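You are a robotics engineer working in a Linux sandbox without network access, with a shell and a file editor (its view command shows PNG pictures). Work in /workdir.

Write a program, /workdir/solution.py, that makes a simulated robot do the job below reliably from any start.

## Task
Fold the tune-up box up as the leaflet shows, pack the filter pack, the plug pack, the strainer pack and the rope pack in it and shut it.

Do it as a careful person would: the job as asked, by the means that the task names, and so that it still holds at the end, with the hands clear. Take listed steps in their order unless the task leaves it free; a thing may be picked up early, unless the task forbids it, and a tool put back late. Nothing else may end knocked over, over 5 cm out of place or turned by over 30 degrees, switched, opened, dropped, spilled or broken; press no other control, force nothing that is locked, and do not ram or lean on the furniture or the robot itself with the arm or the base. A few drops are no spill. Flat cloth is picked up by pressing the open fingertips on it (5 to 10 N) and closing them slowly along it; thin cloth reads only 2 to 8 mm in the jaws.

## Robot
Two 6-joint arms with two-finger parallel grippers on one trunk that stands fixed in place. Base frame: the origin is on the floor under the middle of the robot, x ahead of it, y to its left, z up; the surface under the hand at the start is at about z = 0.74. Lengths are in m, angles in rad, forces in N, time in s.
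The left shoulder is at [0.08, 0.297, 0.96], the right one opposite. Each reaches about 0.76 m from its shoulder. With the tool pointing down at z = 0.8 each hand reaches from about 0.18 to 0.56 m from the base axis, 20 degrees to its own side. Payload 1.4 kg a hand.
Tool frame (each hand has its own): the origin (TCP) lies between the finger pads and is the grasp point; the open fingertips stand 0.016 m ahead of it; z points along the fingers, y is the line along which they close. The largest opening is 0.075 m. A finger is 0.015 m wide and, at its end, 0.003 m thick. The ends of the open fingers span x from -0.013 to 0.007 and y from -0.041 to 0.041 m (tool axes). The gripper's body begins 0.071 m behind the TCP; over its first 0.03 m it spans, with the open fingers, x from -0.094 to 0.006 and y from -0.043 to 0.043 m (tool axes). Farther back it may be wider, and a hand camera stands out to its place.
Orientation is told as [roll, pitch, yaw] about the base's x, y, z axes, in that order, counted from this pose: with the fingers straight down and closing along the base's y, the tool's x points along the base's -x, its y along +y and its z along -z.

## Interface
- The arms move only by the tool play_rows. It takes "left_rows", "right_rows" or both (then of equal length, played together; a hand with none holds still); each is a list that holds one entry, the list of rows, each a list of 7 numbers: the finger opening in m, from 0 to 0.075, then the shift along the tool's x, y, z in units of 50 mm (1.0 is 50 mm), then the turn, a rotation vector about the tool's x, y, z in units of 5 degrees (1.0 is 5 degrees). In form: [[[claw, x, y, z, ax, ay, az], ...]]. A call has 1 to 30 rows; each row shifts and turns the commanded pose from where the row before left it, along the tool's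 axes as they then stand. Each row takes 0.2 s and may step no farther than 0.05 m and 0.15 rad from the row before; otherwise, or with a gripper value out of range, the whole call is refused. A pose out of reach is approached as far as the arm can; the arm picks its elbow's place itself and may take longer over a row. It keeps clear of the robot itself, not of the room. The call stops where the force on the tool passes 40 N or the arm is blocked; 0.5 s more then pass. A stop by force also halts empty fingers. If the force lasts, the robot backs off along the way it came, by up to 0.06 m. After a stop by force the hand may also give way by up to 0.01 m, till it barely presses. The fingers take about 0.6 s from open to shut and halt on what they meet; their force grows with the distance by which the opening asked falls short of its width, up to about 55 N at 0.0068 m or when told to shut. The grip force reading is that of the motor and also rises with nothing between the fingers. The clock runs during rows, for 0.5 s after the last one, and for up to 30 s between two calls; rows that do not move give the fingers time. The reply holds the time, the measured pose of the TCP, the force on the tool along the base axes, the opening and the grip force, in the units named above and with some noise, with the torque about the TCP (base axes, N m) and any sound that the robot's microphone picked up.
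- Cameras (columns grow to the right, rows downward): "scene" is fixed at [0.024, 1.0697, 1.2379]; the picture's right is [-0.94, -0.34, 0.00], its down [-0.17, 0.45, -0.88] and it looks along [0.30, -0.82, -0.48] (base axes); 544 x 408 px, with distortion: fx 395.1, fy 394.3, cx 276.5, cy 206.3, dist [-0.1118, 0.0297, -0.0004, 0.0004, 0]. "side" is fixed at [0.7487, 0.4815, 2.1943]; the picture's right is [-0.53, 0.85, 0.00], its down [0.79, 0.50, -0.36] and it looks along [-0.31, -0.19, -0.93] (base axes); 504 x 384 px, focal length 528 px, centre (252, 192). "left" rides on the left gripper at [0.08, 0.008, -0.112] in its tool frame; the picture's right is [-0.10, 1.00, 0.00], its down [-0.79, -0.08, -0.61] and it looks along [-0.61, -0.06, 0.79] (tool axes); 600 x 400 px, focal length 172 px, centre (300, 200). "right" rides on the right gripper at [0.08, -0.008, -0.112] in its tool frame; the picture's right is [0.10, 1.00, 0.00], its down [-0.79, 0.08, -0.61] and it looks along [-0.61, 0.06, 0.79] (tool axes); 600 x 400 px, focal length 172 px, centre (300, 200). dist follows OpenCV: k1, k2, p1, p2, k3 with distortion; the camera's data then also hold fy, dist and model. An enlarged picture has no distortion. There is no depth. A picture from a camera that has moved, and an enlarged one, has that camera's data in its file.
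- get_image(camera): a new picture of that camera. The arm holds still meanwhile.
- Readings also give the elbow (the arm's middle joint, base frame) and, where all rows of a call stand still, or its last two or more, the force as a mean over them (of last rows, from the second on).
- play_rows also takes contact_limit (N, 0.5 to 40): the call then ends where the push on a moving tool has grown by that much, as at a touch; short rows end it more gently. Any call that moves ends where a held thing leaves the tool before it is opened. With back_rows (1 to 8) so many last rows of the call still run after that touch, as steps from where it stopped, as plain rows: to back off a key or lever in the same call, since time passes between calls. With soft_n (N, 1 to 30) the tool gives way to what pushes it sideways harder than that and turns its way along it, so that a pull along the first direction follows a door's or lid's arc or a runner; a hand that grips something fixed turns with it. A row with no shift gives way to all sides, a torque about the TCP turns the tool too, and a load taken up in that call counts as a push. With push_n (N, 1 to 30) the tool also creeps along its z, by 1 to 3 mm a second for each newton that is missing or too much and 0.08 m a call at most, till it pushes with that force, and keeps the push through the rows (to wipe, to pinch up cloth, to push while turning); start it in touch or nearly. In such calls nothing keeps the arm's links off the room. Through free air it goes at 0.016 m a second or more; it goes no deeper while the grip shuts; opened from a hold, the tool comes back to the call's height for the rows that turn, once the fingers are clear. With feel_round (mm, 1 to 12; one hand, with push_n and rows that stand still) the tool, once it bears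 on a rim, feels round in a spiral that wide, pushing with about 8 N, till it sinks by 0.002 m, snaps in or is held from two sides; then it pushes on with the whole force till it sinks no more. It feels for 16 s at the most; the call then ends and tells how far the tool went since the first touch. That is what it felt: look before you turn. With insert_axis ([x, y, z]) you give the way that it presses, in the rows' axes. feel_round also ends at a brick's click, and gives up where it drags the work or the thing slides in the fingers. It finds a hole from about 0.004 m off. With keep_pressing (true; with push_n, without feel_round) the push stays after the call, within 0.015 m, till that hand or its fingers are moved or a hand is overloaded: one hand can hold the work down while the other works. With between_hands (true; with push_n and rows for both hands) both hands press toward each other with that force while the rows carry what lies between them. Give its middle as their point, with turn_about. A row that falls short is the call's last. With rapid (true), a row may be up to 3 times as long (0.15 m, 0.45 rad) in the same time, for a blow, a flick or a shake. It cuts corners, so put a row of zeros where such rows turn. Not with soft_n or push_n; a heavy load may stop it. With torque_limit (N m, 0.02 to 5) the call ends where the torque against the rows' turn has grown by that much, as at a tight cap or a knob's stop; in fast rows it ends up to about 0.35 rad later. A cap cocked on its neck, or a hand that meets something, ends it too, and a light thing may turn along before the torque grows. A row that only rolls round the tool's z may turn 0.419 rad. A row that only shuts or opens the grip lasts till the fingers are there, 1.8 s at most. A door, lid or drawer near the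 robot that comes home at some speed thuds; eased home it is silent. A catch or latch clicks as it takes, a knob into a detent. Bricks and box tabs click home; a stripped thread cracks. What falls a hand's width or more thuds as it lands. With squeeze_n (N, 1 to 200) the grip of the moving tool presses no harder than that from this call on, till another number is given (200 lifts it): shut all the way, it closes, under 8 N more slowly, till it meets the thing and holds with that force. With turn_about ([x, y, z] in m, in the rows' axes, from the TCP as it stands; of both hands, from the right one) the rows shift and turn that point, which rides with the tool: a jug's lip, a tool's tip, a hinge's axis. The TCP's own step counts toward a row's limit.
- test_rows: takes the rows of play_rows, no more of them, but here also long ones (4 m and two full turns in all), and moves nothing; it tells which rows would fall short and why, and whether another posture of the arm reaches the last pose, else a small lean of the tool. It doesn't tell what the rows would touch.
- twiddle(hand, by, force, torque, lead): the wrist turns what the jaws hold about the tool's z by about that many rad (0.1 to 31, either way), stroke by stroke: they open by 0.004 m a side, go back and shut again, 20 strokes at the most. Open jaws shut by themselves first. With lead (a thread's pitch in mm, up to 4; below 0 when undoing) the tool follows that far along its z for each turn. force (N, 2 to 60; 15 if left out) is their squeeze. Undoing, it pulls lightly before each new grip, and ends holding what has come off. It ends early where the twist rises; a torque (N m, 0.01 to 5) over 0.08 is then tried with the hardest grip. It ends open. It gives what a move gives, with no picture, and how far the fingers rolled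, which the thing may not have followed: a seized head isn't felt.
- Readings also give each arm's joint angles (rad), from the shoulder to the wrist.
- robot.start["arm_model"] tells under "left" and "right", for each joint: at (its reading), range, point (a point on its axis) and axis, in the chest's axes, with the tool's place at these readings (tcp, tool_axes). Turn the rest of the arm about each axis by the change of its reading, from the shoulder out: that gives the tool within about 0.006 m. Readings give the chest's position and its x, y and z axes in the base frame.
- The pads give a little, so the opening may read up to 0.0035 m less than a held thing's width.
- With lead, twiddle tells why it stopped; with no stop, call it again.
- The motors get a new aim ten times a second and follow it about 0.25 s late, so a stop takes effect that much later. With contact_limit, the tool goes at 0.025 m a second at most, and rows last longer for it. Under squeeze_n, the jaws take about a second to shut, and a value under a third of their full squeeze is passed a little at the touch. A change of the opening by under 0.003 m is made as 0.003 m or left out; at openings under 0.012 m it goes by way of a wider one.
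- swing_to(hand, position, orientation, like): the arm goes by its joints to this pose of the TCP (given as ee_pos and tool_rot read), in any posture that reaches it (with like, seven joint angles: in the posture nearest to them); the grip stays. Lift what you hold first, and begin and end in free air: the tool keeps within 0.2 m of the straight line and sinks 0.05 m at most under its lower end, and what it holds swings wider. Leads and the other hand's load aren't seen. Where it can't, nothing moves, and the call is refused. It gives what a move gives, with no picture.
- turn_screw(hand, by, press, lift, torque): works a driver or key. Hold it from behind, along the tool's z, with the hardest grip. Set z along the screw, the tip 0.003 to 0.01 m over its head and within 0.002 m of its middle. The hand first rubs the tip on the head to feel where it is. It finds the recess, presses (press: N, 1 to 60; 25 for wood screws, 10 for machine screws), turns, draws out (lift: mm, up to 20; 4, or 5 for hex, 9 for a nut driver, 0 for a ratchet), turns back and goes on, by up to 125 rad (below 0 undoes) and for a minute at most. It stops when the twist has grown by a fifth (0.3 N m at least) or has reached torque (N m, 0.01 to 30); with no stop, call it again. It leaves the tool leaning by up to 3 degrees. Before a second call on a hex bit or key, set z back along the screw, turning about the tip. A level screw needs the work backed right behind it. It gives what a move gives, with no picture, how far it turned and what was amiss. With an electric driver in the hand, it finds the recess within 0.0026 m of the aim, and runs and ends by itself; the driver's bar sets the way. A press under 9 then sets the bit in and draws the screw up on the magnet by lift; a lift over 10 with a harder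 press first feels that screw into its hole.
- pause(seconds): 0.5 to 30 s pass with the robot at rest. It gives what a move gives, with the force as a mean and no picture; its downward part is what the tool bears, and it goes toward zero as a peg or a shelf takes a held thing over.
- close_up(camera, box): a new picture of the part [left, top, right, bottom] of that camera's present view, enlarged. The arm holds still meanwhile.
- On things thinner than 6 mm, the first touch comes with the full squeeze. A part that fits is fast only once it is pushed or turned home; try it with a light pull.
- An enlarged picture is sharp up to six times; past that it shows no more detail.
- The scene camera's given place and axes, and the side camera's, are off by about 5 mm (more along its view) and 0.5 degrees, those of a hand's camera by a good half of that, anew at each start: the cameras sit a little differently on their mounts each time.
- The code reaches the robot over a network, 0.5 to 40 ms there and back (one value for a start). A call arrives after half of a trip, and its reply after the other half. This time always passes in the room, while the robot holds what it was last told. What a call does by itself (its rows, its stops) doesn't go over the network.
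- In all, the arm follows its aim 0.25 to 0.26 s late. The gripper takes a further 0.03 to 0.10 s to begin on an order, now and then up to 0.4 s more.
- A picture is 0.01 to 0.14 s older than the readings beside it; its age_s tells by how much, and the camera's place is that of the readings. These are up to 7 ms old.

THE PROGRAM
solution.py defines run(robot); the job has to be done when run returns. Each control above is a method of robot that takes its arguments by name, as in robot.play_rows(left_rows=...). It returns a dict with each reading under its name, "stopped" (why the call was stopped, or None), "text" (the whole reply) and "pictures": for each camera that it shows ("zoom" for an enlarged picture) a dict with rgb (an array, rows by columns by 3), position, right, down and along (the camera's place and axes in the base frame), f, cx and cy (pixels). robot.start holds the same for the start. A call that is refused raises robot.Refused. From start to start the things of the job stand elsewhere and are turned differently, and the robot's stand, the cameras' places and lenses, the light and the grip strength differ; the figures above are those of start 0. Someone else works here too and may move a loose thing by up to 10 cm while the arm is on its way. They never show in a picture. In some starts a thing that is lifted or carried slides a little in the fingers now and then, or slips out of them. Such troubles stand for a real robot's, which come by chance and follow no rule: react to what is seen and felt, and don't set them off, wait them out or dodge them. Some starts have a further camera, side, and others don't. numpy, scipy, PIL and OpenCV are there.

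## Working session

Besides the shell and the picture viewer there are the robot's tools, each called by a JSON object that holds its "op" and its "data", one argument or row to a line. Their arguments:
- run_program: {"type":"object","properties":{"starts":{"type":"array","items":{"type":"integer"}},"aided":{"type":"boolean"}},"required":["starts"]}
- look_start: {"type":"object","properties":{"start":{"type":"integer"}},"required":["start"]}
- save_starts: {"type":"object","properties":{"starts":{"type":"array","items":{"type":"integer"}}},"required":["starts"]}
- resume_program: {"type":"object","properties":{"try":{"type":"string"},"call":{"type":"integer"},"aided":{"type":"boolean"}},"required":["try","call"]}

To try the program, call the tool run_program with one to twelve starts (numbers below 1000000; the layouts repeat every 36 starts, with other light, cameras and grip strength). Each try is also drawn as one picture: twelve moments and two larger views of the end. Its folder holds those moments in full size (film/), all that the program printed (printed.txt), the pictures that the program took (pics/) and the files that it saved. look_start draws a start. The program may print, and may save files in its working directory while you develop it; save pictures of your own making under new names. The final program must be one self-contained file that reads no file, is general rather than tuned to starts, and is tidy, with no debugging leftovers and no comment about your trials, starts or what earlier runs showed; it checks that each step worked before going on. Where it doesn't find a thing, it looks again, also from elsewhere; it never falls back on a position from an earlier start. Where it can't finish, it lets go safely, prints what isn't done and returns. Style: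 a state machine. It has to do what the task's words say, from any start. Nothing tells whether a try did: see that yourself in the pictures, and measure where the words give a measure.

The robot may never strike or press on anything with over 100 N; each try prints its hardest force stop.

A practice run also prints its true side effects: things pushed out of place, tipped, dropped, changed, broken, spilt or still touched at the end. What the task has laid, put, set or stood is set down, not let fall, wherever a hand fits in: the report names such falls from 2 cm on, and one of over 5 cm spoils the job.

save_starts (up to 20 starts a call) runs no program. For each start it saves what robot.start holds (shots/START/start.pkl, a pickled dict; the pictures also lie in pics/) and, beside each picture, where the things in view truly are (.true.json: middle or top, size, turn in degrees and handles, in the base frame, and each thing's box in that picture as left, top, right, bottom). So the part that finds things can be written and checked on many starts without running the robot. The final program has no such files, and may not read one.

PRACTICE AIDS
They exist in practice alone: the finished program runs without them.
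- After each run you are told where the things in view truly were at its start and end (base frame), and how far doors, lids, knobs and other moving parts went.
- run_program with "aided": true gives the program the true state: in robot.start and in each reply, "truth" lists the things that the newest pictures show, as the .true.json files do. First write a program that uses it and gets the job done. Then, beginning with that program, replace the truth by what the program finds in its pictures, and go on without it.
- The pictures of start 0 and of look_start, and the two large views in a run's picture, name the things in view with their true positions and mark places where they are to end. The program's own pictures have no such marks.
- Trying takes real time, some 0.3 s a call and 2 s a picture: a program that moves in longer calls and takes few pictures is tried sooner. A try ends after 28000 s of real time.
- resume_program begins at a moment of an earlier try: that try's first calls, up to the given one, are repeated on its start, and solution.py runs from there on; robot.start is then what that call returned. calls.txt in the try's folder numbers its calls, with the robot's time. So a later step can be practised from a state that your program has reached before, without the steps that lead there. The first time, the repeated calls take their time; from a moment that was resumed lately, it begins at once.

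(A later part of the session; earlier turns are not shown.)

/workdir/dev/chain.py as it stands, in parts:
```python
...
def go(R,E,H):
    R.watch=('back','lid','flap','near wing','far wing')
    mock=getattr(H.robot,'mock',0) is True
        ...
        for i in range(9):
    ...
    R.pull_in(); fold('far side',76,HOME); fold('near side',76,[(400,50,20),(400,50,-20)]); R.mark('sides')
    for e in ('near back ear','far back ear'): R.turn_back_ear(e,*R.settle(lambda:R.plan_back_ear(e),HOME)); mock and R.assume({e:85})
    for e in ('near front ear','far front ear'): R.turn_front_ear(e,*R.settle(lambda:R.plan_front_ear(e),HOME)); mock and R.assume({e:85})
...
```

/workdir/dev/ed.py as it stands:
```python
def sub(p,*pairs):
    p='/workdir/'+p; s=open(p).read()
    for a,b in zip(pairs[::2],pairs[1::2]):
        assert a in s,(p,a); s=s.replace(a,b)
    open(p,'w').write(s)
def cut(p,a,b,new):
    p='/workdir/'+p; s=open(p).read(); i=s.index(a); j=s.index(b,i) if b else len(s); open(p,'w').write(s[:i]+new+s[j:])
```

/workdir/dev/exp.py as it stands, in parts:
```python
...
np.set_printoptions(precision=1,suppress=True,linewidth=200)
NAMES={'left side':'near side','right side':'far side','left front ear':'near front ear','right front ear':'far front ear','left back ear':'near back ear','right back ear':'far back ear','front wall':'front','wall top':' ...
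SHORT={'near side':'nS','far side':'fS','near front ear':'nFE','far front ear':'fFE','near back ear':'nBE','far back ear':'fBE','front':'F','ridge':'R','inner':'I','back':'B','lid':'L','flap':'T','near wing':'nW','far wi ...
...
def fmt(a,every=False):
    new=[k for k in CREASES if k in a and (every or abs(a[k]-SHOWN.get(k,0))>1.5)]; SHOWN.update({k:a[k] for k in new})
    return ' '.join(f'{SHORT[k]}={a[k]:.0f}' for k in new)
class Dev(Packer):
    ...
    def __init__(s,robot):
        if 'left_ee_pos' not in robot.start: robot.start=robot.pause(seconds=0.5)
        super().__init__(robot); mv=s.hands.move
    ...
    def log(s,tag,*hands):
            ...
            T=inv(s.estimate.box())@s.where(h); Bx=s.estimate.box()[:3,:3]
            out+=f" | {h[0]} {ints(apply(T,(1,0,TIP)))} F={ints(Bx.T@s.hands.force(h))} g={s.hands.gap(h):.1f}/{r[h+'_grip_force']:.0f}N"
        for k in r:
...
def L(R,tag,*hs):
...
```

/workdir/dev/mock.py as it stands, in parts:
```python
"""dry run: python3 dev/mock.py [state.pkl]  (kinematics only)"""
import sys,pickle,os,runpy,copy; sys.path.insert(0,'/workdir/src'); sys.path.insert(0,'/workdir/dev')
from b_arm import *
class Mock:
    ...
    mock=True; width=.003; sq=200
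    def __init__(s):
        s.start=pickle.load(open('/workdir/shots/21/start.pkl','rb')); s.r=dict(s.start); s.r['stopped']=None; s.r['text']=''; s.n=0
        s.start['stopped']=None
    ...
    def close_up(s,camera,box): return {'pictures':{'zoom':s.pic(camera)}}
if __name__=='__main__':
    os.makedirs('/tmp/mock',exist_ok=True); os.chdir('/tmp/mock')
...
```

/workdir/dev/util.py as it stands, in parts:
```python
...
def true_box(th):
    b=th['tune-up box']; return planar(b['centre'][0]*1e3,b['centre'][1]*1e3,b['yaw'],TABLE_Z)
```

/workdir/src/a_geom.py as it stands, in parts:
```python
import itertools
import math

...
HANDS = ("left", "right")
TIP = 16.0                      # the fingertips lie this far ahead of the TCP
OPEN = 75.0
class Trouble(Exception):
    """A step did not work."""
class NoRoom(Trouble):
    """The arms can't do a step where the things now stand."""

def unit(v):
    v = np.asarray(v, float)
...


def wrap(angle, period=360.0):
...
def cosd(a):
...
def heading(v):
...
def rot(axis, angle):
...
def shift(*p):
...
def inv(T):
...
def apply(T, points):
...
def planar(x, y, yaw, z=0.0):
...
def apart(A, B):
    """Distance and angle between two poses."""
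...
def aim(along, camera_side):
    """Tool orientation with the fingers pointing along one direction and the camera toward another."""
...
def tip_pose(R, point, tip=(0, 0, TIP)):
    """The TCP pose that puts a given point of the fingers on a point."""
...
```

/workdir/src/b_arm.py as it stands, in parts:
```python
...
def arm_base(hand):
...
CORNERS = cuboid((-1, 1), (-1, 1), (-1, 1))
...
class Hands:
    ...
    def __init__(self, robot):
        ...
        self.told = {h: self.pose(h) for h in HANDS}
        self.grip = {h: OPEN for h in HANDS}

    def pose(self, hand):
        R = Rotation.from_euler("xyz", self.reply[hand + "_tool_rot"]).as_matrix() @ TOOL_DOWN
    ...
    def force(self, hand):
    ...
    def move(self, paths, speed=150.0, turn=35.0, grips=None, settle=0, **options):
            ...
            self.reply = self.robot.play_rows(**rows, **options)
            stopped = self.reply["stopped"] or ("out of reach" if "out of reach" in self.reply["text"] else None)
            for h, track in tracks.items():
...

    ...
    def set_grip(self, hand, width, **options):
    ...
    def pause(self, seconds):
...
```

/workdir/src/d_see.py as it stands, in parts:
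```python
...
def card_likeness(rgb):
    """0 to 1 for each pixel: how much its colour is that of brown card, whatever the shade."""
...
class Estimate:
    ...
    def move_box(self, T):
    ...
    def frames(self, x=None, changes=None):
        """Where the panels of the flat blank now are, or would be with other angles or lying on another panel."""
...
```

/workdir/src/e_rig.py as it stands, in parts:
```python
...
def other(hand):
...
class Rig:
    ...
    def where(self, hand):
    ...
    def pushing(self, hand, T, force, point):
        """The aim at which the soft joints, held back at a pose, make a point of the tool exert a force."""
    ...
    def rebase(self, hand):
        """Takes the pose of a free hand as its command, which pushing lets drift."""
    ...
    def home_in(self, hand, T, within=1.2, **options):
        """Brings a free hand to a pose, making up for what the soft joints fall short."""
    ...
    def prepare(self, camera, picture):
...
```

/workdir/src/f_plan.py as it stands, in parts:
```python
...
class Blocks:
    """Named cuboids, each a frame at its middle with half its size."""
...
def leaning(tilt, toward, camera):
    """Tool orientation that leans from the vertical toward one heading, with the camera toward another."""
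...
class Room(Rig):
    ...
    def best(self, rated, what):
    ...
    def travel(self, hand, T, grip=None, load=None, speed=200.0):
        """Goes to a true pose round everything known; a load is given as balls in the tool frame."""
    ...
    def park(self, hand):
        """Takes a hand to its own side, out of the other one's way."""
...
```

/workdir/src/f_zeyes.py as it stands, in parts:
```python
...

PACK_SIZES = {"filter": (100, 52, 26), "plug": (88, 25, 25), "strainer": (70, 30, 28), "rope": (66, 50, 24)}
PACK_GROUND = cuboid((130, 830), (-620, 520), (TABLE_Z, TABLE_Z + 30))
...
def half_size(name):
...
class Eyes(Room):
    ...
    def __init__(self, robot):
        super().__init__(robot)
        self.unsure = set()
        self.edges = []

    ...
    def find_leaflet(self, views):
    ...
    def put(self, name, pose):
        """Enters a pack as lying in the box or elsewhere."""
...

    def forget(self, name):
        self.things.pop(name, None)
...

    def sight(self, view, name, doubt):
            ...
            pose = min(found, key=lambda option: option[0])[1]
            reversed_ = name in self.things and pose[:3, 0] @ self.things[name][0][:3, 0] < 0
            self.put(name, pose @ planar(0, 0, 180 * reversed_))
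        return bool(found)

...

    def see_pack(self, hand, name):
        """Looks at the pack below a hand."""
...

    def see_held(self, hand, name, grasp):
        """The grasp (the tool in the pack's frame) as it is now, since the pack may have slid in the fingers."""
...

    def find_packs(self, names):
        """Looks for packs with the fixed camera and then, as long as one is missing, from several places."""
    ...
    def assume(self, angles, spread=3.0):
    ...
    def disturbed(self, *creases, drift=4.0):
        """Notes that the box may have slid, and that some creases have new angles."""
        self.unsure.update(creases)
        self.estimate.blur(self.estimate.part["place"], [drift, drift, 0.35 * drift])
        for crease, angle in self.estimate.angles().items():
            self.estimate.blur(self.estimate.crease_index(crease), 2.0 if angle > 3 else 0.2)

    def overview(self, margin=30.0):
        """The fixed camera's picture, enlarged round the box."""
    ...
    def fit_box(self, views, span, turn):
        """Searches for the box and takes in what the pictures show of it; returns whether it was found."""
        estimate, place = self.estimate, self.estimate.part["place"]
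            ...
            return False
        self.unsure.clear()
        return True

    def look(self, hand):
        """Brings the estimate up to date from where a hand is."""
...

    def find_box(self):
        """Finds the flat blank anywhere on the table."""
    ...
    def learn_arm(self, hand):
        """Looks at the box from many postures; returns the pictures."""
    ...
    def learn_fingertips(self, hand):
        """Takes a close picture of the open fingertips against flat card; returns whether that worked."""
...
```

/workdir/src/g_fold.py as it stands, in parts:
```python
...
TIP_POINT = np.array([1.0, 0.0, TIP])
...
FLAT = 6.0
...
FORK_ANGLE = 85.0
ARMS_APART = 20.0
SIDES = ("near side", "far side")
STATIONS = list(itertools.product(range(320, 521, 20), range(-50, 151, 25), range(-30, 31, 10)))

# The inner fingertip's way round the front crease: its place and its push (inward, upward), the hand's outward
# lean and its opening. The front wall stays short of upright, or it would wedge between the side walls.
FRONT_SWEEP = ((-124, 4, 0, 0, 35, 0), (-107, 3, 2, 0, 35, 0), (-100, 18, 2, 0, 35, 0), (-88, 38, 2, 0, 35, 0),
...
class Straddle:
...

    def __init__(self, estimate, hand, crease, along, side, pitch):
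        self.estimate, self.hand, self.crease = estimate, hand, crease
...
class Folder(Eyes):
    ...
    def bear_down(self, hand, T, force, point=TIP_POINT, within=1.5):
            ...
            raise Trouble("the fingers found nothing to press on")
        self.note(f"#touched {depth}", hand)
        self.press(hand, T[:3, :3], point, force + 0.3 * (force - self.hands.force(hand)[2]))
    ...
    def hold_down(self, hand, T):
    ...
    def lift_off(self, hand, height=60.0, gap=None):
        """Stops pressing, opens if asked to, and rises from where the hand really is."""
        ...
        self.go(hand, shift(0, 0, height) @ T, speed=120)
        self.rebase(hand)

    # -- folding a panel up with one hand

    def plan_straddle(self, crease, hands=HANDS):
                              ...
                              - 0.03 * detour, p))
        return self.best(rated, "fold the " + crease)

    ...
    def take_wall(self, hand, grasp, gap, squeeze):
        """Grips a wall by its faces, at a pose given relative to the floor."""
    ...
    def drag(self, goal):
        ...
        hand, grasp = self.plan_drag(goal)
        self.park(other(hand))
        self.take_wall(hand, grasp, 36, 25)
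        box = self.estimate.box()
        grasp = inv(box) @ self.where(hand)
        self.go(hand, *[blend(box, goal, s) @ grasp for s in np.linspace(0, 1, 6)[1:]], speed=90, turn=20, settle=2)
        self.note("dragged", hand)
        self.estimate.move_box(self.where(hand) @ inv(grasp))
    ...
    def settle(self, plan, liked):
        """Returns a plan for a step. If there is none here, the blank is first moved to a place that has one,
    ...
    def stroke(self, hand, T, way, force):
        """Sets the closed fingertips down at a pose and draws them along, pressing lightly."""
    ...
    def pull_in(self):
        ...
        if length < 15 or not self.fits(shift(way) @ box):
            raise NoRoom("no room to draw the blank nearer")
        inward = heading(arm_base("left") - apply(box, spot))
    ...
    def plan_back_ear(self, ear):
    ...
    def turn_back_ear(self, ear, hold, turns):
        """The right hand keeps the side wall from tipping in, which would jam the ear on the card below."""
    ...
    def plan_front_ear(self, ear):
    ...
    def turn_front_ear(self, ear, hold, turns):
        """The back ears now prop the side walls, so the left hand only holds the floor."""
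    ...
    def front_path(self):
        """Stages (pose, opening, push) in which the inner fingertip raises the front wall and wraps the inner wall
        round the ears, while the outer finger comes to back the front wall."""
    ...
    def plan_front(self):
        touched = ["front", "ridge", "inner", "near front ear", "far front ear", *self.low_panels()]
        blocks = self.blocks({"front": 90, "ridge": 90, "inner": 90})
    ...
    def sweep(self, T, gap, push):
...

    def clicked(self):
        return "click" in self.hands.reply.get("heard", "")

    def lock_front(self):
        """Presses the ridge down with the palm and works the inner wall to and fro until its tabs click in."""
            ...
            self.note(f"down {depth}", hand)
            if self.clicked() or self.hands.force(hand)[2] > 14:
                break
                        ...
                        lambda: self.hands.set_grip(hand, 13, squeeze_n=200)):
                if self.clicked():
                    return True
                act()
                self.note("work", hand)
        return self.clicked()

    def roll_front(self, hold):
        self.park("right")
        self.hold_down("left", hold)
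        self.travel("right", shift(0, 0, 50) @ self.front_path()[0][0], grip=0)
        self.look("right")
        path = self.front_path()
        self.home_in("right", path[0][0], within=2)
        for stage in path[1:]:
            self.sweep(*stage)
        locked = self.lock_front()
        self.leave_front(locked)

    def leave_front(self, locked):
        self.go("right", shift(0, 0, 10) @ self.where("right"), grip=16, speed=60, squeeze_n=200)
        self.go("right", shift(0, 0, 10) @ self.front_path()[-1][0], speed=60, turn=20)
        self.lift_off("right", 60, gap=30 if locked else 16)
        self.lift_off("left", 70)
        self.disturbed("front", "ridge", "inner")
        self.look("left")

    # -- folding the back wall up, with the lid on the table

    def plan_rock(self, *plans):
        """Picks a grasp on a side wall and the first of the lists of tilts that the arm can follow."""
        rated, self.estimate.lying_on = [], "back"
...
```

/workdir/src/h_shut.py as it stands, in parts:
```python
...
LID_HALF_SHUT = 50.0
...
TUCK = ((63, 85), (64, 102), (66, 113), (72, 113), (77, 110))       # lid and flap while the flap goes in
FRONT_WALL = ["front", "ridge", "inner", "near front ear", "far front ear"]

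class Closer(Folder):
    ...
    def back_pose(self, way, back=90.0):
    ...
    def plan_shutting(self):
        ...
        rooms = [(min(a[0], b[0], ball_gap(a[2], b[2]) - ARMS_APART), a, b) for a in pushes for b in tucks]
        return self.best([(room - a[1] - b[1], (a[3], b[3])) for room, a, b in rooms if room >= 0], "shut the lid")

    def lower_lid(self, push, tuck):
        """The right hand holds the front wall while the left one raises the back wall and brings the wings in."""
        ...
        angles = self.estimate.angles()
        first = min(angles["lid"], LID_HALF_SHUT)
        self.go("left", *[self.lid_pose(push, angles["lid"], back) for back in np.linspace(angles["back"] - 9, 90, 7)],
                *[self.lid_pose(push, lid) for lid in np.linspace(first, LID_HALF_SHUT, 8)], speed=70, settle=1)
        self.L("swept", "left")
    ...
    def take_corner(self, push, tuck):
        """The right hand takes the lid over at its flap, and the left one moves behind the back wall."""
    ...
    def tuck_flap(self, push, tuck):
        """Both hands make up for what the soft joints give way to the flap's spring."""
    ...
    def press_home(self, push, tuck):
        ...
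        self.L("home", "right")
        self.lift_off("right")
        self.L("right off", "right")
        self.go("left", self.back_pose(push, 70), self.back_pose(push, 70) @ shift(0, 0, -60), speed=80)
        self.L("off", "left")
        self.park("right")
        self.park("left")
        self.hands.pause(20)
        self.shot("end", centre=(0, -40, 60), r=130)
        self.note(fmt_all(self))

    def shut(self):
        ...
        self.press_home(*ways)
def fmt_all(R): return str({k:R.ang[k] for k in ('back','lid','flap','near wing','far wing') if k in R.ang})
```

```bash
cd /workdir; python3 - <<'E'
import sys; sys.path.insert(0,'dev')
from ed import *
sub('src/b_arm.py','''        self.grip = {h: OPEN for h in HANDS}
''','''        self.grip = {h: OPEN for h in HANDS}
        self.heard_click = False
''','''            stopped = self.reply["stopped"] or''','''            self.heard_click |= "click" in str(self.reply.get("heard"))
            stopped = self.reply["stopped"] or''')
p='src/g_fold.py'
sub(p,'''    def clicked(self):
        return "click" in self.hands.reply.get("heard", "")

''','','self.clicked() or','self.hands.heard_click or','''                if self.clicked():
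                    return True
''','''                if self.hands.heard_click:
                    return
''','''        return self.clicked()
''','')
cut(p,'    def roll_front','    # -- folding the back wall up','''    def roll_front(self, hold):
        """Returns whether the tabs clicked in and the wall stays upright."""
        self.park("right")
        self.hold_down("left", hold)
        self.travel("right", shift(0, 0, 50) @ self.front_path()[0][0], grip=0)
        self.look("right")
        path = self.front_path()
        self.disturbed("front", "ridge")
        self.hands.heard_click = False
        self.home_in("right", path[0][0], within=2)
        for stage in path[1:]:
            self.sweep(*stage)
        self.lock_front()
        if self.hands.heard_click:
            self.assume(LOCKED)
            self.unsure = {"front"}
        self.go("right", shift(0, 0, 10) @ self.where("right"), grip=16, speed=60, squeeze_n=200)
        self.go("right", shift(0, 0, 10) @ self.front_path()[-1][0], speed=60, turn=20)
        self.lift_off("right", 60, gap=30 if self.hands.heard_click else 16)
        self.lift_off("left", 70)
        self.look("left")
        return self.hands.heard_click and self.estimate.angles()["front"] > 80

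''')
cut(p,'    def plan_rock',None,'''    def tilt(self):
        return self.estimate.angles()["back"] if self.estimate.lying_on == "back" else 0.0

    def tipped(self, tilt):
        return {"lying on": "back", "back": tilt}

    def plan_rock(self, *plans):
        """Picks a grasp on a side wall and the first of the lists of tilts that the arm can follow."""
        rated = []
        for rank, plan in enumerate(plans):
            tilts = (self.tilt(), *plan)
            floors = [self.estimate.frames(changes=self.tipped(tilt))["floor"] for tilt in tilts]
            blocks = [self.blocks(self.tipped(tilt)) for tilt in (tilts[0], *tilts, tilts[-1])]
            for u, v, z, side, pitch in itertools.product((-96.5, 96.5), (-25, 0, 25), (27, 35), (-1, 1), range(0, 41, 4)):
                grasp = tip_pose(aim(-Z, side * Y) @ rot(Y, side * pitch), (u, v, z), TIP_POINT)
                poses = [F @ grasp for F in floors]
                poses = [poses[0] @ shift(0, 0, -45), *poses, poses[-1] @ shift(0, 0, -45)]
                rated.append((self.ease("left", poses, 20, SIDES, blocks, 8) - 0.2 * z - 8 * rank, (grasp, plan)))
        return self.best(rated, "tip the tray")

    def rock(self, grasp, tilts):
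        """Takes the tray by a side wall and tips it about the back crease."""
        hand = "left"
        self.park(other(hand))
        self.take_wall(hand, grasp, 30, 45)
        grasp = inv(self.estimate.frames()["floor"]) @ self.where(hand)
        pivot = apply(inv(grasp), PANELS["back"][1])
        self.disturbed(drift=8)
        for a, b in zip((self.tilt(), *tilts), tilts):
            floors = [self.estimate.frames(changes=self.tipped(t))["floor"] for t in np.linspace(a, b, 2 + int(abs(b - a) / 6))]
            self.go(hand, *[self.pushing(hand, F @ grasp, -2 * Z, pivot) for F in floors], speed=60, turn=18, settle=2)
            self.note(f"tilt {b}", hand)
            if b > a:
                self.estimate.lying_on = "back"
                self.assume({"back": BACK_AT_REST}, 6.0)
                self.hands.pause(10)
        self.go(hand, self.where(hand), grip=30, settle=2, squeeze_n=200)
        self.note("opened", hand)
        self.go(hand, self.where(hand) @ shift(0, 0, -45), speed=100)
        self.rebase(hand)
        if tilts[-1] <= 0:
            self.estimate.lying_on = "floor"
            self.disturbed("back")
        self.look(hand)
''')
sub(p,'ARMS_APART = 20.0\n','''ARMS_APART = 20.0
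BACK_AT_REST = 39.0
LOCKED = {"front": 90, "ridge": 80, "inner": 99, "near side": 90, "far side": 90, "near front ear": 90, "far front ear": 90}
''','''        self.rebase(hand)
        self.disturbed(*SIDES, drift=8)
''','''        self.rebase(hand)
''','''        grasp = inv(box) @ self.where(hand)
''','''        grasp = inv(box) @ self.where(hand)
        self.disturbed(*(SIDES if self.estimate.angles()["front"] < 60 else ()), drift=8)
''','''        self.park(other(hand))
        self.take_wall(hand, grasp, 36, 25)
''','''        self.park(other(hand))
        self.take_wall(hand, grasp, 36, 25)
''')
p='src/f_zeyes.py'
sub(p,'''        self.unsure = set()
''','''        self.unsure = set()             # creases whose angles have to be found anew
        self.calm = True                # whether the box has been left alone since it was last seen
''','''        self.unsure.update(creases)
''','''        self.unsure.update(creases)
        self.calm = False
''','''        self.unsure.clear()
        return True
''','''        self.unsure, self.calm = set(), True
        return True
''')
cut(p,'    def look(self','    def find_box','''    def refind_box(self, views):
        """Searches widely; the box may also have rocked over its back crease."""
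        estimate = self.estimate
        for _ in range(2):
            if self.fit_box(views, 130, 30):
                return
            if estimate.angles()["back"] > 10:
                estimate.lying_on = "floor" if estimate.lying_on == "back" else "back"
                self.disturbed("back")
        raise Trouble("the box is not to be made out")

    def look(self, hand):
        """Brings the estimate up to date from where a hand is."""
        expected, calm = self.estimate.frames()["floor"], self.calm
        views = [self.view(hand)] + ([] if calm else [self.overview()])
        if not self.fit_box(views, 24, 8):
            self.refind_box(views[:1] + [self.overview(130)])
            if calm and sum(apart(expected, self.estimate.frames()["floor"])) > 30:
                raise Trouble("the box is not where it was")

''')
p='src/h_shut.py'
cut(p,'        self.lift_off("right")\n        self.L("right off"',None,'''        self.lift_off("right")
        self.go("left", self.back_pose(push, 70), self.back_pose(push, 70) @ shift(0, 0, -60), speed=80)

    def shut(self, push, tuck):
        self.lower_lid(push, tuck)
        self.take_corner(push, tuck)
        self.tuck_flap(push, tuck)
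        self.press_home(push, tuck)
        self.assume(SHUT)
''')
s=open('/workdir/'+p).read().replace('self.L(','self.note('); open('/workdir/'+p,'w').write(s)
sub(p,'FRONT_WALL =','SHUT = {"back": 89, "lid": 92, "flap": 88, "near wing": 90, "far wing": 90, "near back ear": 90, "far back ear": 90}\nFRONT_WALL =',
'''        first = min(angles["lid"], LID_HALF_SHUT)
''','''        first = min(angles["lid"], LID_HALF_SHUT)
        self.disturbed("back", "lid", "flap")
''')
E
cat > src/i_pack.py <<'E'
from h_shut import *


# ---------------------------------------------------------------- packing

SEATS = {"filter": (25, -34, 0), "plug": (-57, -22, 90), "strainer": (-40, 51, 0), "rope": (40, 38, 0)}
PACK_SQUEEZE = 12.0
CARRY_HEIGHT = 68.0


def pack_balls(name, pose):
    """Balls that fill a pack."""
    half = half_size(name)
    radius = half.min()
    along, across = (np.linspace(radius - h, h - radius, math.ceil(h / radius)) for h in half[:2])
    return np.array([(*apply(pose, (a, b, 0)), radius + 1) for a in along for b in across])


def is_clear_of_walls(name, pose, margin):
    """Whether a pack, at a pose in the box, leaves room for the lid's wings and flap."""
    u, v, _ = apply(pose, CORNERS * half_size(name)).T
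    return np.abs(u).max() <= 88 - margin and v.min() >= -75 + margin and v.max() <= 82 - margin


class Packer(Closer):
    def __init__(self, robot):
        super().__init__(robot)
        self.held = None                # hand, pack, and the tool's pose in the pack's frame

    def pose_of(self, name):
        return self.things[name][0] if name in self.things else self.estimate.frames()["floor"] @ self.packed[name][0]

    def is_seated(self, name):
        return name in self.packed and is_clear_of_walls(name, self.packed[name][0], 0)

    def is_free(self, name, pose, margin, blocks):
        """Whether a pack could lie there, over the table and clear of everything else."""
        balls = pack_balls(name, pose)
        gaps = [gap for n, gap in zip(blocks.names, blocks.gaps(balls)) if n != name]
        return min(map(self.inland, balls)) > 30 and min(gaps, default=99) > margin

    def seats(self, name):
        """Free places in the box: the planned one, or else the nearest others."""
        planned, box = SEATS[name], self.estimate.box()
        others = Blocks({n: block for n, block in self.blocks().blocks.items() if n in PACK_SIZES or n == "lid"})
        places = sorted(itertools.product(range(-70, 71, 7), range(-56, 64, 7), (0, 90)), key=lambda p: math.dist(p, planned))
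        poses = (planar(*place, CARD + half_size(name)[2]) for place in (planned, *places))
        free = (box @ pose for pose in poses if is_clear_of_walls(name, pose, 6) and self.is_free(name, box @ pose, 6, others))
        return [pose @ planar(0, 0, turn) for pose in itertools.islice(free, 8) for turn in (0, 180)]

    def parking_places(self, name):
        """Free places to the right of the work, the farthest first."""
        blocks = self.blocks()
        poses = (planar(x, y, yaw, TABLE_Z + half_size(name)[2]) for y in (-480, -430, -380) for x in range(260, 561, 30)
                 for yaw in (0, 180, 90, 270))
        return [pose for pose in poses if not self.is_in_the_way(name, pose) and self.is_free(name, pose, 38, blocks)]

    @staticmethod
    def is_in_the_way(name, pose):
        corners = apply(pose, CORNERS * half_size(name))
        return corners[:, 1].max() > -335 and corners[:, 0].min() < 610

    def plan_setting_down(self, hand, name, grasp, goals, blocks):
        """The first goal that the hand reaches with ease, else the easiest, as (ease, goal)."""
        rated = []
        for rank, goal in enumerate(goals):
            poses = [goal @ grasp, shift(0, 0, CARRY_HEIGHT) @ goal @ grasp]
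            ease = self.ease(hand, poses, PACK_SIZES[name][1] + 6, [name, "table", "floor"], blocks, 5)
            rated.append((ease - 4 * (rank // 2) / len(goals), goal))
            if ease >= 5:
                break
        return max(rated, key=lambda option: option[0], default=(-99.0, None))

    def plan_taking(self, name, goals):
        """Picks a hand, a grasp and an opening that also serve for one of the goals."""
        pose, half = self.pose_of(name), half_size(name)
        blocks, rated = self.blocks(), []
        for hand, side, pitch in itertools.product(HANDS, (-1, 1), range(-48, 37, 12)):
            grasp = tip_pose(aim(-Z, side * X) @ rot(Y, pitch), (0, 0, 17 - half[2]), (-3, 0, 6))
            poses = [pose @ grasp, shift(0, 0, CARRY_HEIGHT) @ pose @ grasp]
            for spare in (26, 14):
                gap = min(OPEN, 2 * half[1] + spare)
                ease = self.ease(hand, poses, gap, [name, "floor"], blocks, 4)
                if ease >= 0:
                    ease += self.plan_setting_down(hand, name, grasp, goals, blocks)[0]
                    rated.append((ease + 0.3 * spare - 0.05 * abs(pitch) - 4 * (hand == "left"), (hand, grasp, gap)))
                    break
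        return self.best(rated, f"take the {name} pack")

    def take(self, name, hand, grasp, gap):
        self.park(other(hand))
        self.travel(hand, shift(0, 0, 58) @ self.pose_of(name) @ grasp, grip=gap)
        self.see_pack(hand, name, self.pose_of(name))
        T = self.pose_of(name) @ grasp
        self.home_in(hand, shift(0, 0, 32) @ T, within=2)
        if self.go(hand, T, settle=1, contact_limit=15):
            raise Trouble(f"the fingers met something beside the {name} pack")
        self.hands.set_grip(hand, 0, squeeze_n=PACK_SQUEEZE)
        self.note("#took " + name, hand)
        self.held = hand, name, inv(self.pose_of(name)) @ self.where(hand)
        self.forget(name)
        self.check_hold()
        self.go(hand, shift(0, 0, CARRY_HEIGHT) @ self.where(hand), speed=100)
        self.check_hold()

    def holds_pack(self):
        return self.held is not None and abs(self.hands.gap(self.held[0]) - PACK_SIZES[self.held[1]][1]) < 7

    def check_hold(self):
        if not self.holds_pack():
            raise Trouble(f"the {self.held[1]} pack is not in the fingers")

    def set_down(self, goals, in_box):
        """Carries the held pack to one of the goals, lowers it until it bears, and lets go."""
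        hand, name, grasp = self.held
        goal = self.best([self.plan_setting_down(hand, name, grasp, goals, self.blocks())], f"set the {name} pack down")
        box = self.estimate.box()
        self.travel(hand, shift(0, 0, CARRY_HEIGHT) @ goal @ grasp, load=pack_balls(name, inv(grasp)), speed=120)
        self.check_hold()
        if in_box:
            self.look(hand)
            goal = self.estimate.box() @ inv(box) @ goal
        grasp = self.see_held(hand, name, grasp)
        for height, within in ((58, 2), (32, 1.5)) if in_box else ((32, 4),):
            self.home_in(hand, shift(0, 0, height) @ goal @ grasp, within=within)
            self.check_hold()
        self.go(hand, shift(0, 0, -2) @ goal @ grasp, settle=1, contact_limit=12)
        self.note("#down " + name, hand)
        if (self.where(hand) @ inv(grasp))[2, 3] > goal[2, 3] + 10:
            raise Trouble(f"the {name} pack met something on its way down")
        self.go(hand, grip=PACK_SIZES[name][1] + 7, settle=1, squeeze_n=200)
        self.held = None
        self.put(name, goal)
        self.go(hand, shift(0, 0, 75) @ self.where(hand), speed=80)
        self.spot_packs(hand, [name])

    def plan_fetching(self, name):
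        """Picks a hand, a pose of its closed fingertips on a pack, and a pull toward its shoulder."""
        pose, blocks, rated = self.pose_of(name), self.blocks(), []
        top = apply(pose, half_size(name) * Z)
        for hand in HANDS:
            outward = heading(top - arm_base(hand))
            pulls = [(length * (rot(Z, outward + aside) @ -X), length * cosd(aside))
                     for aside in range(-60, 61, 20) for length in (70, 110, 150)]
            pulls = [(pull, gain) for pull, gain in pulls
                     if all(self.is_free(name, shift(s * pull) @ pose, 5 + 20 * s, blocks) for s in (0.25, 0.5, 0.75, 1))]
            for tilt, camera in itertools.product((15, 30, 40, 50, 58, 65), (-100, -75, -50, 0, 50, 75, 100)):
                T = tip_pose(leaning(tilt, outward + 180, outward + 180 + camera), top, TIP_POINT)
                ease = self.ease(hand, [T, shift(0, 0, 40) @ T], 0, [name], blocks, 12)
                for pull, gain in pulls if ease >= 0 else ():
                    along = self.ease(hand, [shift(s * pull) @ T for s in (0.5, 1)], 0, [name], blocks)
                    rated.append((min(ease, along) + 0.1 * gain - 0.1 * tilt - 15 * (hand == "left"), (hand, T, pull)))
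        return self.best(rated, f"reach the {name} pack")

    def fetch(self, name, hand, T, pull):
        """Slides a pack that can't be gripped where it lies."""
        pose = self.pose_of(name)
        self.park(other(hand))
        self.travel(hand, shift(0, 0, 40) @ T, grip=0)
        self.see_pack(hand, name, pose)
        self.stroke(hand, shift(self.pose_of(name)[:3, 3] - pose[:3, 3]) @ T, pull, 6)
        self.put(name, shift(pull) @ self.pose_of(name))
        if self.spot_packs(hand, [name]):
            self.find_packs([name])
E
cat > src/j_job.py <<'E'
from i_pack import *


# ---------------------------------------------------------------- the job

WORKPLACE = [(400, 50, 0)]
EARS = ("near back ear", "far back ear", "near front ear", "far front ear")
LID_FOLDS = (("far wing", 82, WORKPLACE), ("flap", 44, WORKPLACE), ("near wing", 82, [(360, 0, 0), (460, -25, 20)]))
PACKING_PLACE = (390, -25, 0)
MOST_TROUBLES = 25


class Job(Packer):
    """The state machine. Each state checks its own result, does one thing toward it, and names the next state."""

    def __init__(self, robot):
        super().__init__(robot)
        self.state = "survey"
        self.tries = {}
        self.learnt = set()
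        self.front_locked = False

    def attempt(self, what, most):
        self.tries[what] = self.tries.get(what, 0) + 1
        if self.tries[what] > most:
            raise GiveUp(f"can't {what}")

    def angle(self, crease):
        angles = self.estimate.angles()
        return angles[crease] + angles["inner"] * (crease == "ridge")

    def fold(self, crease, liked, hands=HANDS):
        self.attempt("fold the " + crease, 14)
        self.bend(self.settle(lambda: self.plan_straddle(crease, hands), liked))

    def learn_hands(self):
        for hand in HANDS:
            if hand not in self.learnt and self.learn_fingertips(hand):
                self.learnt.add(hand)

    def survey(self):
        self.attempt("find the things", 3)
        self.find_box()
        self.find_leaflet([self.view(camera) for camera in ("scene", *HANDS)])
        self.spot_packs("scene", PACK_SIZES, 30.0)
        self.find_table_edges([view for hand in HANDS for view in self.learn_arm(hand)])
        self.learn_hands()
        self.park("right")
        self.find_packs(PACK_SIZES)
        return "make_room"

    def make_room(self):
        """Moves the packs out of the way of the folding."""
        names = [name for name in PACK_SIZES if name in self.things and self.is_in_the_way(name, self.pose_of(name))]
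        names.sort(key=lambda name: self.pose_of(name)[1, 3])
        if self.held:
            self.set_down(self.parking_places(self.held[1]), in_box=False)
        elif not self.take_any(names, self.parking_places) and not self.fetch_any(names):
            return "raise_sides"
        return "make_room"

    def take_any(self, names, goals_for):
        for name in names:
            with contextlib.suppress(NoRoom):
                way = self.plan_taking(name, goals_for(name))
                self.attempt(f"carry the {name} pack", 10)
                self.take(name, *way)
                return True
        return False

    def fetch_any(self, names):
        for name in names:
            with contextlib.suppress(NoRoom):
                way = self.plan_fetching(name)
                self.attempt(f"fetch the {name} pack", 6)
                self.fetch(name, *way)
                return True
        return False

    def raise_sides(self):
        flat = [side for side in SIDES[::-1] if self.angle(side) < 76]
        if not flat:
            self.learn_hands()
            return "turn_ears"
        if any(self.angle(side) > 60 for side in SIDES):
            self.fold(flat[0], WORKPLACE if flat[0] == "far side" else [(400, 50, 20), (400, 50, -20)])
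            return "raise_sides"
        for side in sorted(flat, key=self.angle, reverse=True):
            with contextlib.suppress(NoRoom):
                self.fold(side, WORKPLACE)
                return "raise_sides"
        self.attempt("draw the blank nearer", 4)
        self.pull_in()
        return "raise_sides"

    def turn_ears(self):
        ear = next((ear for ear in EARS if self.angle(ear) < 68), None)
        if ear is None:
            return "roll_front_wall"
        self.attempt(f"turn the {ear} in", 4)
        if "back" in ear:
            self.turn_back_ear(ear, *self.settle(lambda: self.plan_back_ear(ear), WORKPLACE))
        else:
            self.turn_front_ear(ear, *self.settle(lambda: self.plan_front_ear(ear), WORKPLACE))
        return "turn_ears"

    def roll_front_wall(self):
        """The inner wall is first creased a little, so that a fingertip gets under it."""
        if self.angle("ridge") < 14 and self.angle("front") < FLAT:
            self.fold("ridge", WORKPLACE, ("left",))
            return "roll_front_wall"
        hold = self.settle(self.plan_front, WORKPLACE)
        self.attempt("lock the front wall", 5)
        return "raise_back_wall" if self.roll_front(hold) else "roll_front_wall"

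    def raise_back_wall(self):
        if self.estimate.lying_on == "back":
            return "fold_lid_edges"
        way = self.settle(lambda: self.plan_rock((93, 43), (88, 41)), [(380, 25, 0)])
        self.attempt("raise the back wall", 6)
        self.rock(*way)
        return "raise_back_wall"

    def fold_lid_edges(self):
        """With the tray tipped up, the lid lies on the table, where its wings and flap can be folded."""
        for crease, least, liked in LID_FOLDS:
            if self.angle(crease) < least:
                if self.estimate.lying_on != "back":
                    return "raise_back_wall"
                self.fold(crease, liked)
                return "fold_lid_edges"
        return "set_tray_down"

    def set_tray_down(self):
        if self.estimate.lying_on == "floor":
            return "pack"
        way = self.settle(lambda: self.plan_rock((0,)), [(380, 25, 0)])
        self.attempt("set the tray down", 4)
        self.rock(*way)
        return "set_tray_down"

    def pack(self):
        names = [name for name in PACK_SIZES if not self.is_seated(name)]
        if not names:
            return "shut_lid"
        if self.held:
            try:
                self.set_down(self.seats(self.held[1]), in_box=True)
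            except NoRoom:
                self.set_down(self.parking_places(self.held[1]), in_box=False)
        elif not self.packed and sum(apart(self.estimate.box(), planar(*PACKING_PLACE, TABLE_Z))) > 45:
            self.attempt("bring the box near", 4)
            self.drag(planar(*PACKING_PLACE, TABLE_Z))
        elif not (self.take_any(names[:1], self.seats) or self.take_any(names[:1], self.parking_places)
                  or self.fetch_any(names[:1]) or self.take_any(names[1:], self.seats) or self.fetch_any(names[1:])):
            raise NoRoom(f"no way to the {names[0]} pack")
        return "pack"

    def shut_lid(self):
        ways = self.settle(self.plan_shutting, [PACKING_PLACE])
        self.attempt("shut the lid", 4)
        self.shut(*ways)
        return "check_lid"

    def check_lid(self):
        for hand in HANDS[::-1]:
            self.park(hand)
        self.hands.pause(15)
        self.disturbed("back", "lid")
        self.refind_box([self.overview(130), *map(self.view, HANDS)])
        return "done" if self.angle("back") > 80 and self.angle("back") + self.angle("lid") > 172 else "shut_lid"

    def let_go(self):
        """Frees the hands, except from a pack that is still held, and takes them up and away."""
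        if not self.holds_pack():
            self.held = None
        for hand in HANDS:
            if self.where(hand)[2, 3] < TABLE_Z + 130:
                carrying = self.held is not None and self.held[0] == hand
                with contextlib.suppress(Trouble):
                    self.lift_off(hand, 70, gap=None if carrying else min(OPEN, self.hands.gap(hand) + 22))
        for hand in HANDS:
            if self.held is None or self.held[0] != hand:
                self.park(hand)

    def recover(self):
        """Lets go, and finds the box and the packs anew."""
        self.let_go()
        if self.state != "survey":
            self.disturbed()
            self.refind_box([self.overview(130), *map(self.view, HANDS)])
            loose = [name for name in PACK_SIZES if name not in self.packed and (self.held is None or name != self.held[1])]
            self.find_packs(loose)

    def give_up(self, reason):
        with contextlib.suppress(Trouble):
            self.let_go()
            if self.held:
                self.set_down(self.parking_places(self.held[1]), in_box=False)
                self.let_go()
        print(f"Not done: stopped at '{self.state.replace('_', ' ')}' ({reason}).")

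    def run(self):
        troubled = False
        while self.state != "done":
            try:
                if troubled:
                    self.attempt("get over the troubles", MOST_TROUBLES)
                    self.recover()
                    troubled = False
                self.state = self.step()
            except Trouble as trouble:
                print(f"{self.state}: {trouble}")
                troubled = True
            except GiveUp as reason:
                self.give_up(reason)
                return
        print("The box is folded, packed and shut.")

    def step(self):
        return getattr(self, self.state)()


def run(robot):
    Job(robot).run()
E
python3 - <<'E'
import sys; sys.path.insert(0,'/workdir/dev')
from ed import *
sub('src/a_geom.py','import itertools\n','import contextlib\nimport itertools\n','def unit(v):','''class GiveUp(Exception):
    """A step has been tried too often."""


def unit(v):''')
cut('src/f_zeyes.py','    def see_pack','    def see_held','''    def see_pack(self, hand, name, expected):
        """Makes sure that the pack below a hand still lies about where it was."""
        if self.spot_packs(hand, [name], 7.0) or sum(apart(expected, self.pose_of(name))) > 30:
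            raise Trouble(f"the {name} pack is not where it was")

''')
sub('src/f_zeyes.py','''    def forget(self, name):''','''    def pose_of(self, name):
        """Where a pack was last seen or put; None if that isn't known."""
        if name in self.packed:
            return self.estimate.frames()["floor"] @ self.packed[name][0]
        return self.things[name][0] if name in self.things else None

    def forget(self, name):''','''            reversed_ = name in self.things and pose[:3, 0] @ self.things[name][0][:3, 0] < 0
            self.put(name, pose @ planar(0, 0, 180 * reversed_))
''','''            before = self.pose_of(name)
            self.put(name, pose @ planar(0, 0, 180 * (before is not None and pose[:3, 0] @ before[:3, 0] < 0)))
''')
cut('src/i_pack.py','    def pose_of','    def is_seated','')
E
cat > dev/run.py <<'E'
"""Development wrapper: logs, saves views and states. solution.py: from run import *"""
import sys; sys.path.insert(0,'/workdir/src'); sys.path.insert(0,'/workdir/dev')
import builtins,pickle,os,copy,time,glob
def ints(v): return ','.join(str(int(round(x))) for x in v)
builtins.ints=ints
from j_job import *
from util import draw,sheet,true_box
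np.set_printoptions(precision=1,suppress=True,linewidth=200)
NAMES={'left side':'near side','right side':'far side','left front ear':'near front ear','right front ear':'far front ear','left back ear':'near back ear','right back ear':'far back ear','front wall':'front','wall top':'ridge','inner wall':'inner','back wall':'back','lid':'lid','lid flap':'flap','left lid wing':'near wing','right lid wing':'far wing'}
SHORT={'near side':'nS','far side':'fS','near front ear':'nFE','far front ear':'fFE','near back ear':'nBE','far back ear':'fBE','front':'F','ridge':'R','inner':'I','back':'B','lid':'L','flap':'T','near wing':'nW','far wing':'fW'}
def true_angles(reply): return {NAMES[t['name'][12:]]:t['now'] for t in reply.get('truth',[]) if t['name'][12:] in NAMES}
def tthing(reply,name='tune-up box'): return next((t for t in reply.get('truth',[]) if t['name']==name),None)
class Counting:
    def __init__(s,r): s.r=r; s.n=0; s.start=r.start; s.Refused=r.Refused; s.last=r.start
    def __getattr__(s,k):
        f=getattr(s.r,k)
        if not callable(f): return f
        def g(**a): s.n+=1; s.last=f(**a); return s.last
        return g
class Dev(Job):
    """Everything goes to log.txt; only lines that matter are printed."""
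    stop_at=None; keep_views=True
    def __init__(s,robot):
        if 'left_ee_pos' not in robot.start: robot.start=robot.pause(seconds=0.5)
        super().__init__(Counting(robot)); s.ang={}; s.shown={}; s.k=0; s.tb=None; s.logf=open('log.txt','w')
        mv=s.hands.move
        def loud(*a,**k):
            r=mv(*a,**k)
            if r: s.note('#   !! '+r[:110])
            return r
        s.hands.move=loud
    def truth(s):
        r=s.hands.robot.last; s.ang.update(true_angles(r)); s.tb=tthing(r) or s.tb
    def note(s,text,*hands):
        s.truth(); r=s.hands.reply; out=f"[{s.hands.robot.n}] {r['time']:.0f}s {text.lstrip('#')}"
        new=[k for k in CREASES if k in s.ang and abs(s.ang[k]-s.shown.get(k,0))>1.5]; s.shown.update({k:s.ang[k] for k in new})
        if new: out+=' {'+' '.join(f'{SHORT[k]}={s.ang[k]:.0f}' for k in new)+'}'
        for h in hands:
            T=inv(s.estimate.box())@s.where(h); Bx=s.estimate.box()[:3,:3]
            out+=f" | {h[0]} {ints(apply(T,(1,0,TIP)))} F={ints(Bx.T@s.hands.force(h))} g={s.hands.gap(h):.1f}/{r[h+'_grip_force']:.0f}N"
        if hands and r.get('heard'): out+=f" heard={r['heard']}"
        s.logf.write(out+'\n'); s.logf.flush()
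    def view(s,cam,around=None):
        v=super().view(cam,around); s.truth(); s.k+=1; v.k=s.k; v.truth=s.hands.robot.last.get('truth')
        return v
    def dump(s,views,tag):
        if not s.keep_views: return
        vs=[]
        for v in views:
            w=copy.copy(v); w.hsv=w.card=w.warm=None; w.rgb=cv2.imencode('.png',v.rgb)[1]; w.hidden=np.packbits(v.hidden>.5); w.robot=np.packbits(v.robot>0); vs.append(w)
        pickle.dump(dict(views=vs,est=s.estimate,unsure=s.unsure,things=s.things,packed=s.packed,ang=s.ang,box=s.tb),open(f'{tag}{views[-1].k:03d}.pkl','wb'))
    def fit_box(s,views,span,turn):
        s.dump(views,'v'); u=set(s.unsure); ok=super().fit_box(views,span,turn); E=s.estimate; a=E.angles(); b=s.tb
        off=[f"{SHORT[k]}={a[k]:.0f}"+(f"/{s.ang[k]:.0f}" if k in s.ang else '') for k in CREASES if k in u or (k in s.ang and abs(a[k]-s.ang[k])>6)]
        err=E.x[E.part['place']]-[b['centre'][0]*1e3,b['centre'][1]*1e3,b['yaw']] if b and E.lying_on=='floor' else None
        s.note(f"#   v{views[-1].k} at {ints(E.x[E.part['place']])} {' '.join(off)}"+(f" ERR {ints(err)}" if err is not None and (np.abs(err)>(7,7,2)).any() else ''))
        return ok
    def sight(s,view,name,doubt):
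        s.dump([view],'p'); ok=super().sight(view,name,doubt); t=tthing({'truth':view.truth or []},name+' pack')
        if ok and t: P=s.pose_of(name); s.note(f"#   p{view.k} {name} off by {ints(P[:2,3]-np.array(t['centre'][:2])*1e3)} {wrap(heading(P[:,0])-t['yaw'],180):.0f}")
        return ok
    def see_held(s,hand,name,grasp):
        g=super().see_held(hand,name,grasp); return g
    def find_table_edges(s,views):
        s.dump(views,'e'); super().find_table_edges(views); s.note('edges '+' '.join(f'{o:.0f}/{heading(n):.1f}' for n,o in s.edges))
    def recover(s):
        s.note('RECOVER '+s.why); super().recover()
    why=''
    def step(s):
        if s.stop_at and s.stop_at(s): raise SystemExit
        s.save(); s.note('== '+s.state); t=time.process_time()
        try: return super().step()
        except Trouble as e: s.why=str(e); raise
    SAVED=('estimate','things','packed','gains','unsure','calm','edges','held','state','tries','learnt','ang','k')
    def save(s):
        d={k:getattr(s,k) for k in s.SAVED}; d['hands']=(s.hands.told,s.hands.grip); d['pics']={k:dict(p,rgb=np.zeros_like(p['rgb'])[:,:,:1].repeat(3,2)) for k,p in s.hands.robot.start['pictures'].items()}
        import gzip; pickle.dump(d,gzip.open(f's{s.hands.robot.n:04d}.pkl','wb',1))
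    def load(s,run,n):
        import gzip; d=pickle.load(gzip.open(glob.glob(f'/workdir/runs/{run}_start*/s{n:04d}.pkl')[0],'rb'))
        s.hands.told,s.hands.grip=d.pop('hands')
        for k,p in d.pop('pics').items(): s.hands.robot.start.setdefault('pictures',{})[k]=p
        s.__dict__.update(d); s.hands.robot.n+=n
def go(robot,resume=None,stop_at=None,tweak=None):
    R=Dev(robot); R.stop_at=stop_at
    if resume: R.load(*resume)
    if tweak: tweak(R)
    try: R.run()
    except SystemExit: pass
    finally: R.note('END '+R.state); print('END',R.state,R.hands.robot.n)
    return R
def load_views(path):
    d=pickle.load(open(path,'rb'))
    for v in d['views']:
        v.rgb=cv2.imdecode(v.rgb,1); h,w=v.rgb.shape[:2]
        v.hidden=np.unpackbits(v.hidden)[:h*w].reshape(h,w).astype(np.float32); v.robot=np.unpackbits(v.robot)[:h*w].reshape(h,w)
        v.hsv=cv2.cvtColor(cv2.GaussianBlur(v.rgb.astype(np.float32)/255,(0,0),0.6),cv2.COLOR_RGB2HSV).transpose(2,0,1)
        v.card=card_likeness(v.rgb); v.warm=v.rgb[...,0].astype(np.float32)-v.rgb[...,2]
    return d
E
cat > dev/plan_all.py <<'E'
"""Kinematic dry run of the whole job on the saved layouts, with stubbed seeing."""
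import sys; sys.path.insert(0,'/workdir/dev')
from run import *
from mock import Mock
import json,traceback
EDGE={0:186,1:196,2:282,3:248,4:188,5:340,6:192,7:188,8:242,9:248,10:188,11:180,12:190,13:288,14:244,15:232,16:240,17:182,18:234,19:286,20:292,21:288,22:236,23:192,24:188,25:286,26:182,27:190,28:206,29:340,30:240,31:292,32:242,33:290,34:242,35:242}
def truth(k):
    th={}
    for f in glob.glob(f'/workdir/shots/{k}/pics/*.true.json'): th.update({t['name']:t for t in json.load(open(f))['things']})
    return th
class Dry(Job):
    def __init__(s,k):
        m=Mock(k); super().__init__(m); s.th=truth(k); s.kk=k; s.out=[]
        s.hands.force=lambda h:np.array([0,0,.1]); s.bear_down=lambda h,T,*a,**k:s.go(h,T); s.level=lambda p:None
        s.look=lambda h:None; s.refind_box=lambda v:None; s.overview=lambda m=0:None; s.fit_box=lambda *a:True
        s.see_held=lambda h,n,g:g; s.find_packs=lambda n:None
    def note(s,t,*h): pass
    def view(s,c,around=None): return None if s.state!='survey' or s.edges else s.prepare(c,s.hands.robot.start['pictures'][c])
    def survey(s):
        s.find_box=lambda:s.estimate.move_box(true_box(s.th)); s.find_box()
        s.find_leaflet([s.view(c) for c in ('scene',*HANDS)]); s.edges=[(X,EDGE[s.kk]),(Y,-540)]
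        for n in PACK_SIZES:
            t=s.th[n+' pack']; s.put(n,planar(t['centre'][0]*1e3,t['centre'][1]*1e3,t['yaw'],t['centre'][2]*1e3))
        s.estimate.fit_fingertips=lambda *a:True
        s.out.append('L%d/%d'%tuple(len(s.learn_arm(h)) for h in HANDS)); s.learn_hands(); s.out.append(''.join(sorted(h[0] for h in s.learnt))); return 'make_room'
    def spot_packs(s,c,names,doubt=0): return []
    def take(s,name,hand,*a): s.hands.robot.width=PACK_SIZES[name][1]/1e3; super().take(name,hand,*a); s.out.append(hand[0]+':'+name[:2])
    def set_down(s,g,in_box): n=s.held[1]; super().set_down(g,in_box); s.out[-1]+='>box' if in_box else '>'+ints(s.pose_of(n)[:2,3])
    def fetch(s,name,hand,*a): super().fetch(name,hand,*a); s.out.append(hand[0]+':fetch '+name[:2])
    def drag(s,g): super().drag(g); s.out.append('@'+ints([*g[:2,3],heading(g[:,0])]))
    def pull_in(s): super().pull_in(); s.out.append('PULL')
    def bend(s,p):
        s.park(other(p.hand)); s.travel(p.hand,p.pose(0,height=65),grip=OPEN); s.out.append(p.hand[0]+':'+SHORT[p.crease])
        a=s.angle(p.crease); s.assume({p.crease:12 if a<5 else {'ridge':16,'flap':60}.get(p.crease,45 if a<40 else 86)})
        if a>=5: s.out.pop()
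    def push_ear(s,h,ear,R): super().push_ear(h,ear,R); s.assume({ear:85}); s.out.append(SHORT[ear])
    def lock_front(s): super().lock_front(); s.hands.heard_click=True; s.out.append('F')
    def rock(s,*a): super().rock(*a); s.out.append('rock')
    def recover(s):
        s.out.append('TROUBLE('+s.why+')')
        if sum(o.startswith('TROUBLE') for o in s.out)>=2: raise SystemExit
        super().recover()
    def step(s):
        try: return super().step()
        except Trouble as e: s.why=s.state+': '+str(e); raise
def one(k):
    t=time.time(); R=Dry(k); import io
    with contextlib.redirect_stdout(io.StringIO()):
        try: R.run()
        except SystemExit: pass
        except Exception: R.out.append(traceback.format_exc()[-600:])
    if R.state!='done': pickle.dump({a:getattr(R,a) for a in ('estimate','things','packed','edges','state','held')},open(f'/tmp/dry{k}.pkl','wb'))
    return f"{k} {R.state} {time.time()-t:.0f}s "+' '.join(R.out)
if __name__=='__main__':
    import multiprocessing as mp
    ks=list(map(int,sys.argv[1:])) or range(36)
    with mp.Pool(2) as p:
        for l in p.imap(one,ks): print(l,flush=True)
E
sed -i "s/def __init__(s):/def __init__(s,k=21):/; s#open('/workdir/shots/21/start.pkl','rb')#open(f'/workdir/shots/{k}/start.pkl','rb')#" dev/mock.py
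OMP_NUM_THREADS=1 timeout 550 python3 dev/plan_all.py 21 0
```

```text
multiprocessing.pool.RemoteTraceback: 
"""
Traceback (most recent call last):
  File "/workdir/dev/plan_all.py", line 52, in one
    if R.state!='done': pickle.dump({a:getattr(R,a) for a in ('estimate','things','packed','edges','state','held')},open(f'/tmp/dry{k}.pkl','wb'))
                        ~~~~~~~~~~~^^^^^^^^^^^^^^^^^^^^^^^^^^^^^^^^^^^^^^^^^^^^^^^^^^^^^^^^^^^^^^^^^^^^^^^^^^^^^^^^^^^^^^^^^^^^^^^^^^^^^^^^^^^^^^^
AttributeError: Can't get local object 'Dry.survey.<locals>.<lambda>'
"""

The above exception was the direct cause of the following exception:

Traceback (most recent call last):
  File "/workdir/dev/plan_all.py", line 58, in <module>
    for l in p.imap(one,ks): print(l,flush=True)
             ~~~~~~^^^^^^^^
AttributeError: Can't get local object 'Dry.survey.<locals>.<lambda>'
```

```bash
cd /workdir; sed -i "s/        s.estimate.fit_fingertips=lambda \*a:True/        Estimate.fit_fingertips=lambda *a:True/" dev/plan_all.py; OMP_NUM_THREADS=1 timeout 550 python3 dev/plan_all.py 21 0
```

```text
21 shut_lid 36s L8/8 lr r:st>320,-480 r:fi>440,-480 r:ro>560,-480 r:pl>350,-380 l:nS PULL l:fS nBE fBE nFE fFE l:R @400,50,-10 F @380,25,0 rock l:fW l:T l:nW rock @390,-25,0 r:fi>box r:pl>box r:st>box r:ro>box TROUBLE(shut_lid: a pose is out of the arm's reach) TROUBLE(shut_lid: a pose is out of the arm's reach)
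0 shut_lid 43s L6/4 l r:fi>260,-480 r:st>380,-480 r:pl>500,-480 r:fetch ro r:ro>260,-380 l:fS l:nS @400,50,0 nBE fBE nFE fFE l:R @400,50,-10 F @380,25,0 rock l:fW l:T l:nW rock @390,-25,0 r:fi>box r:pl>box r:st>box r:ro>box TROUBLE(shut_lid: a pose is out of the arm's reach) TROUBLE(shut_lid: a pose is out of the arm's reach)
```

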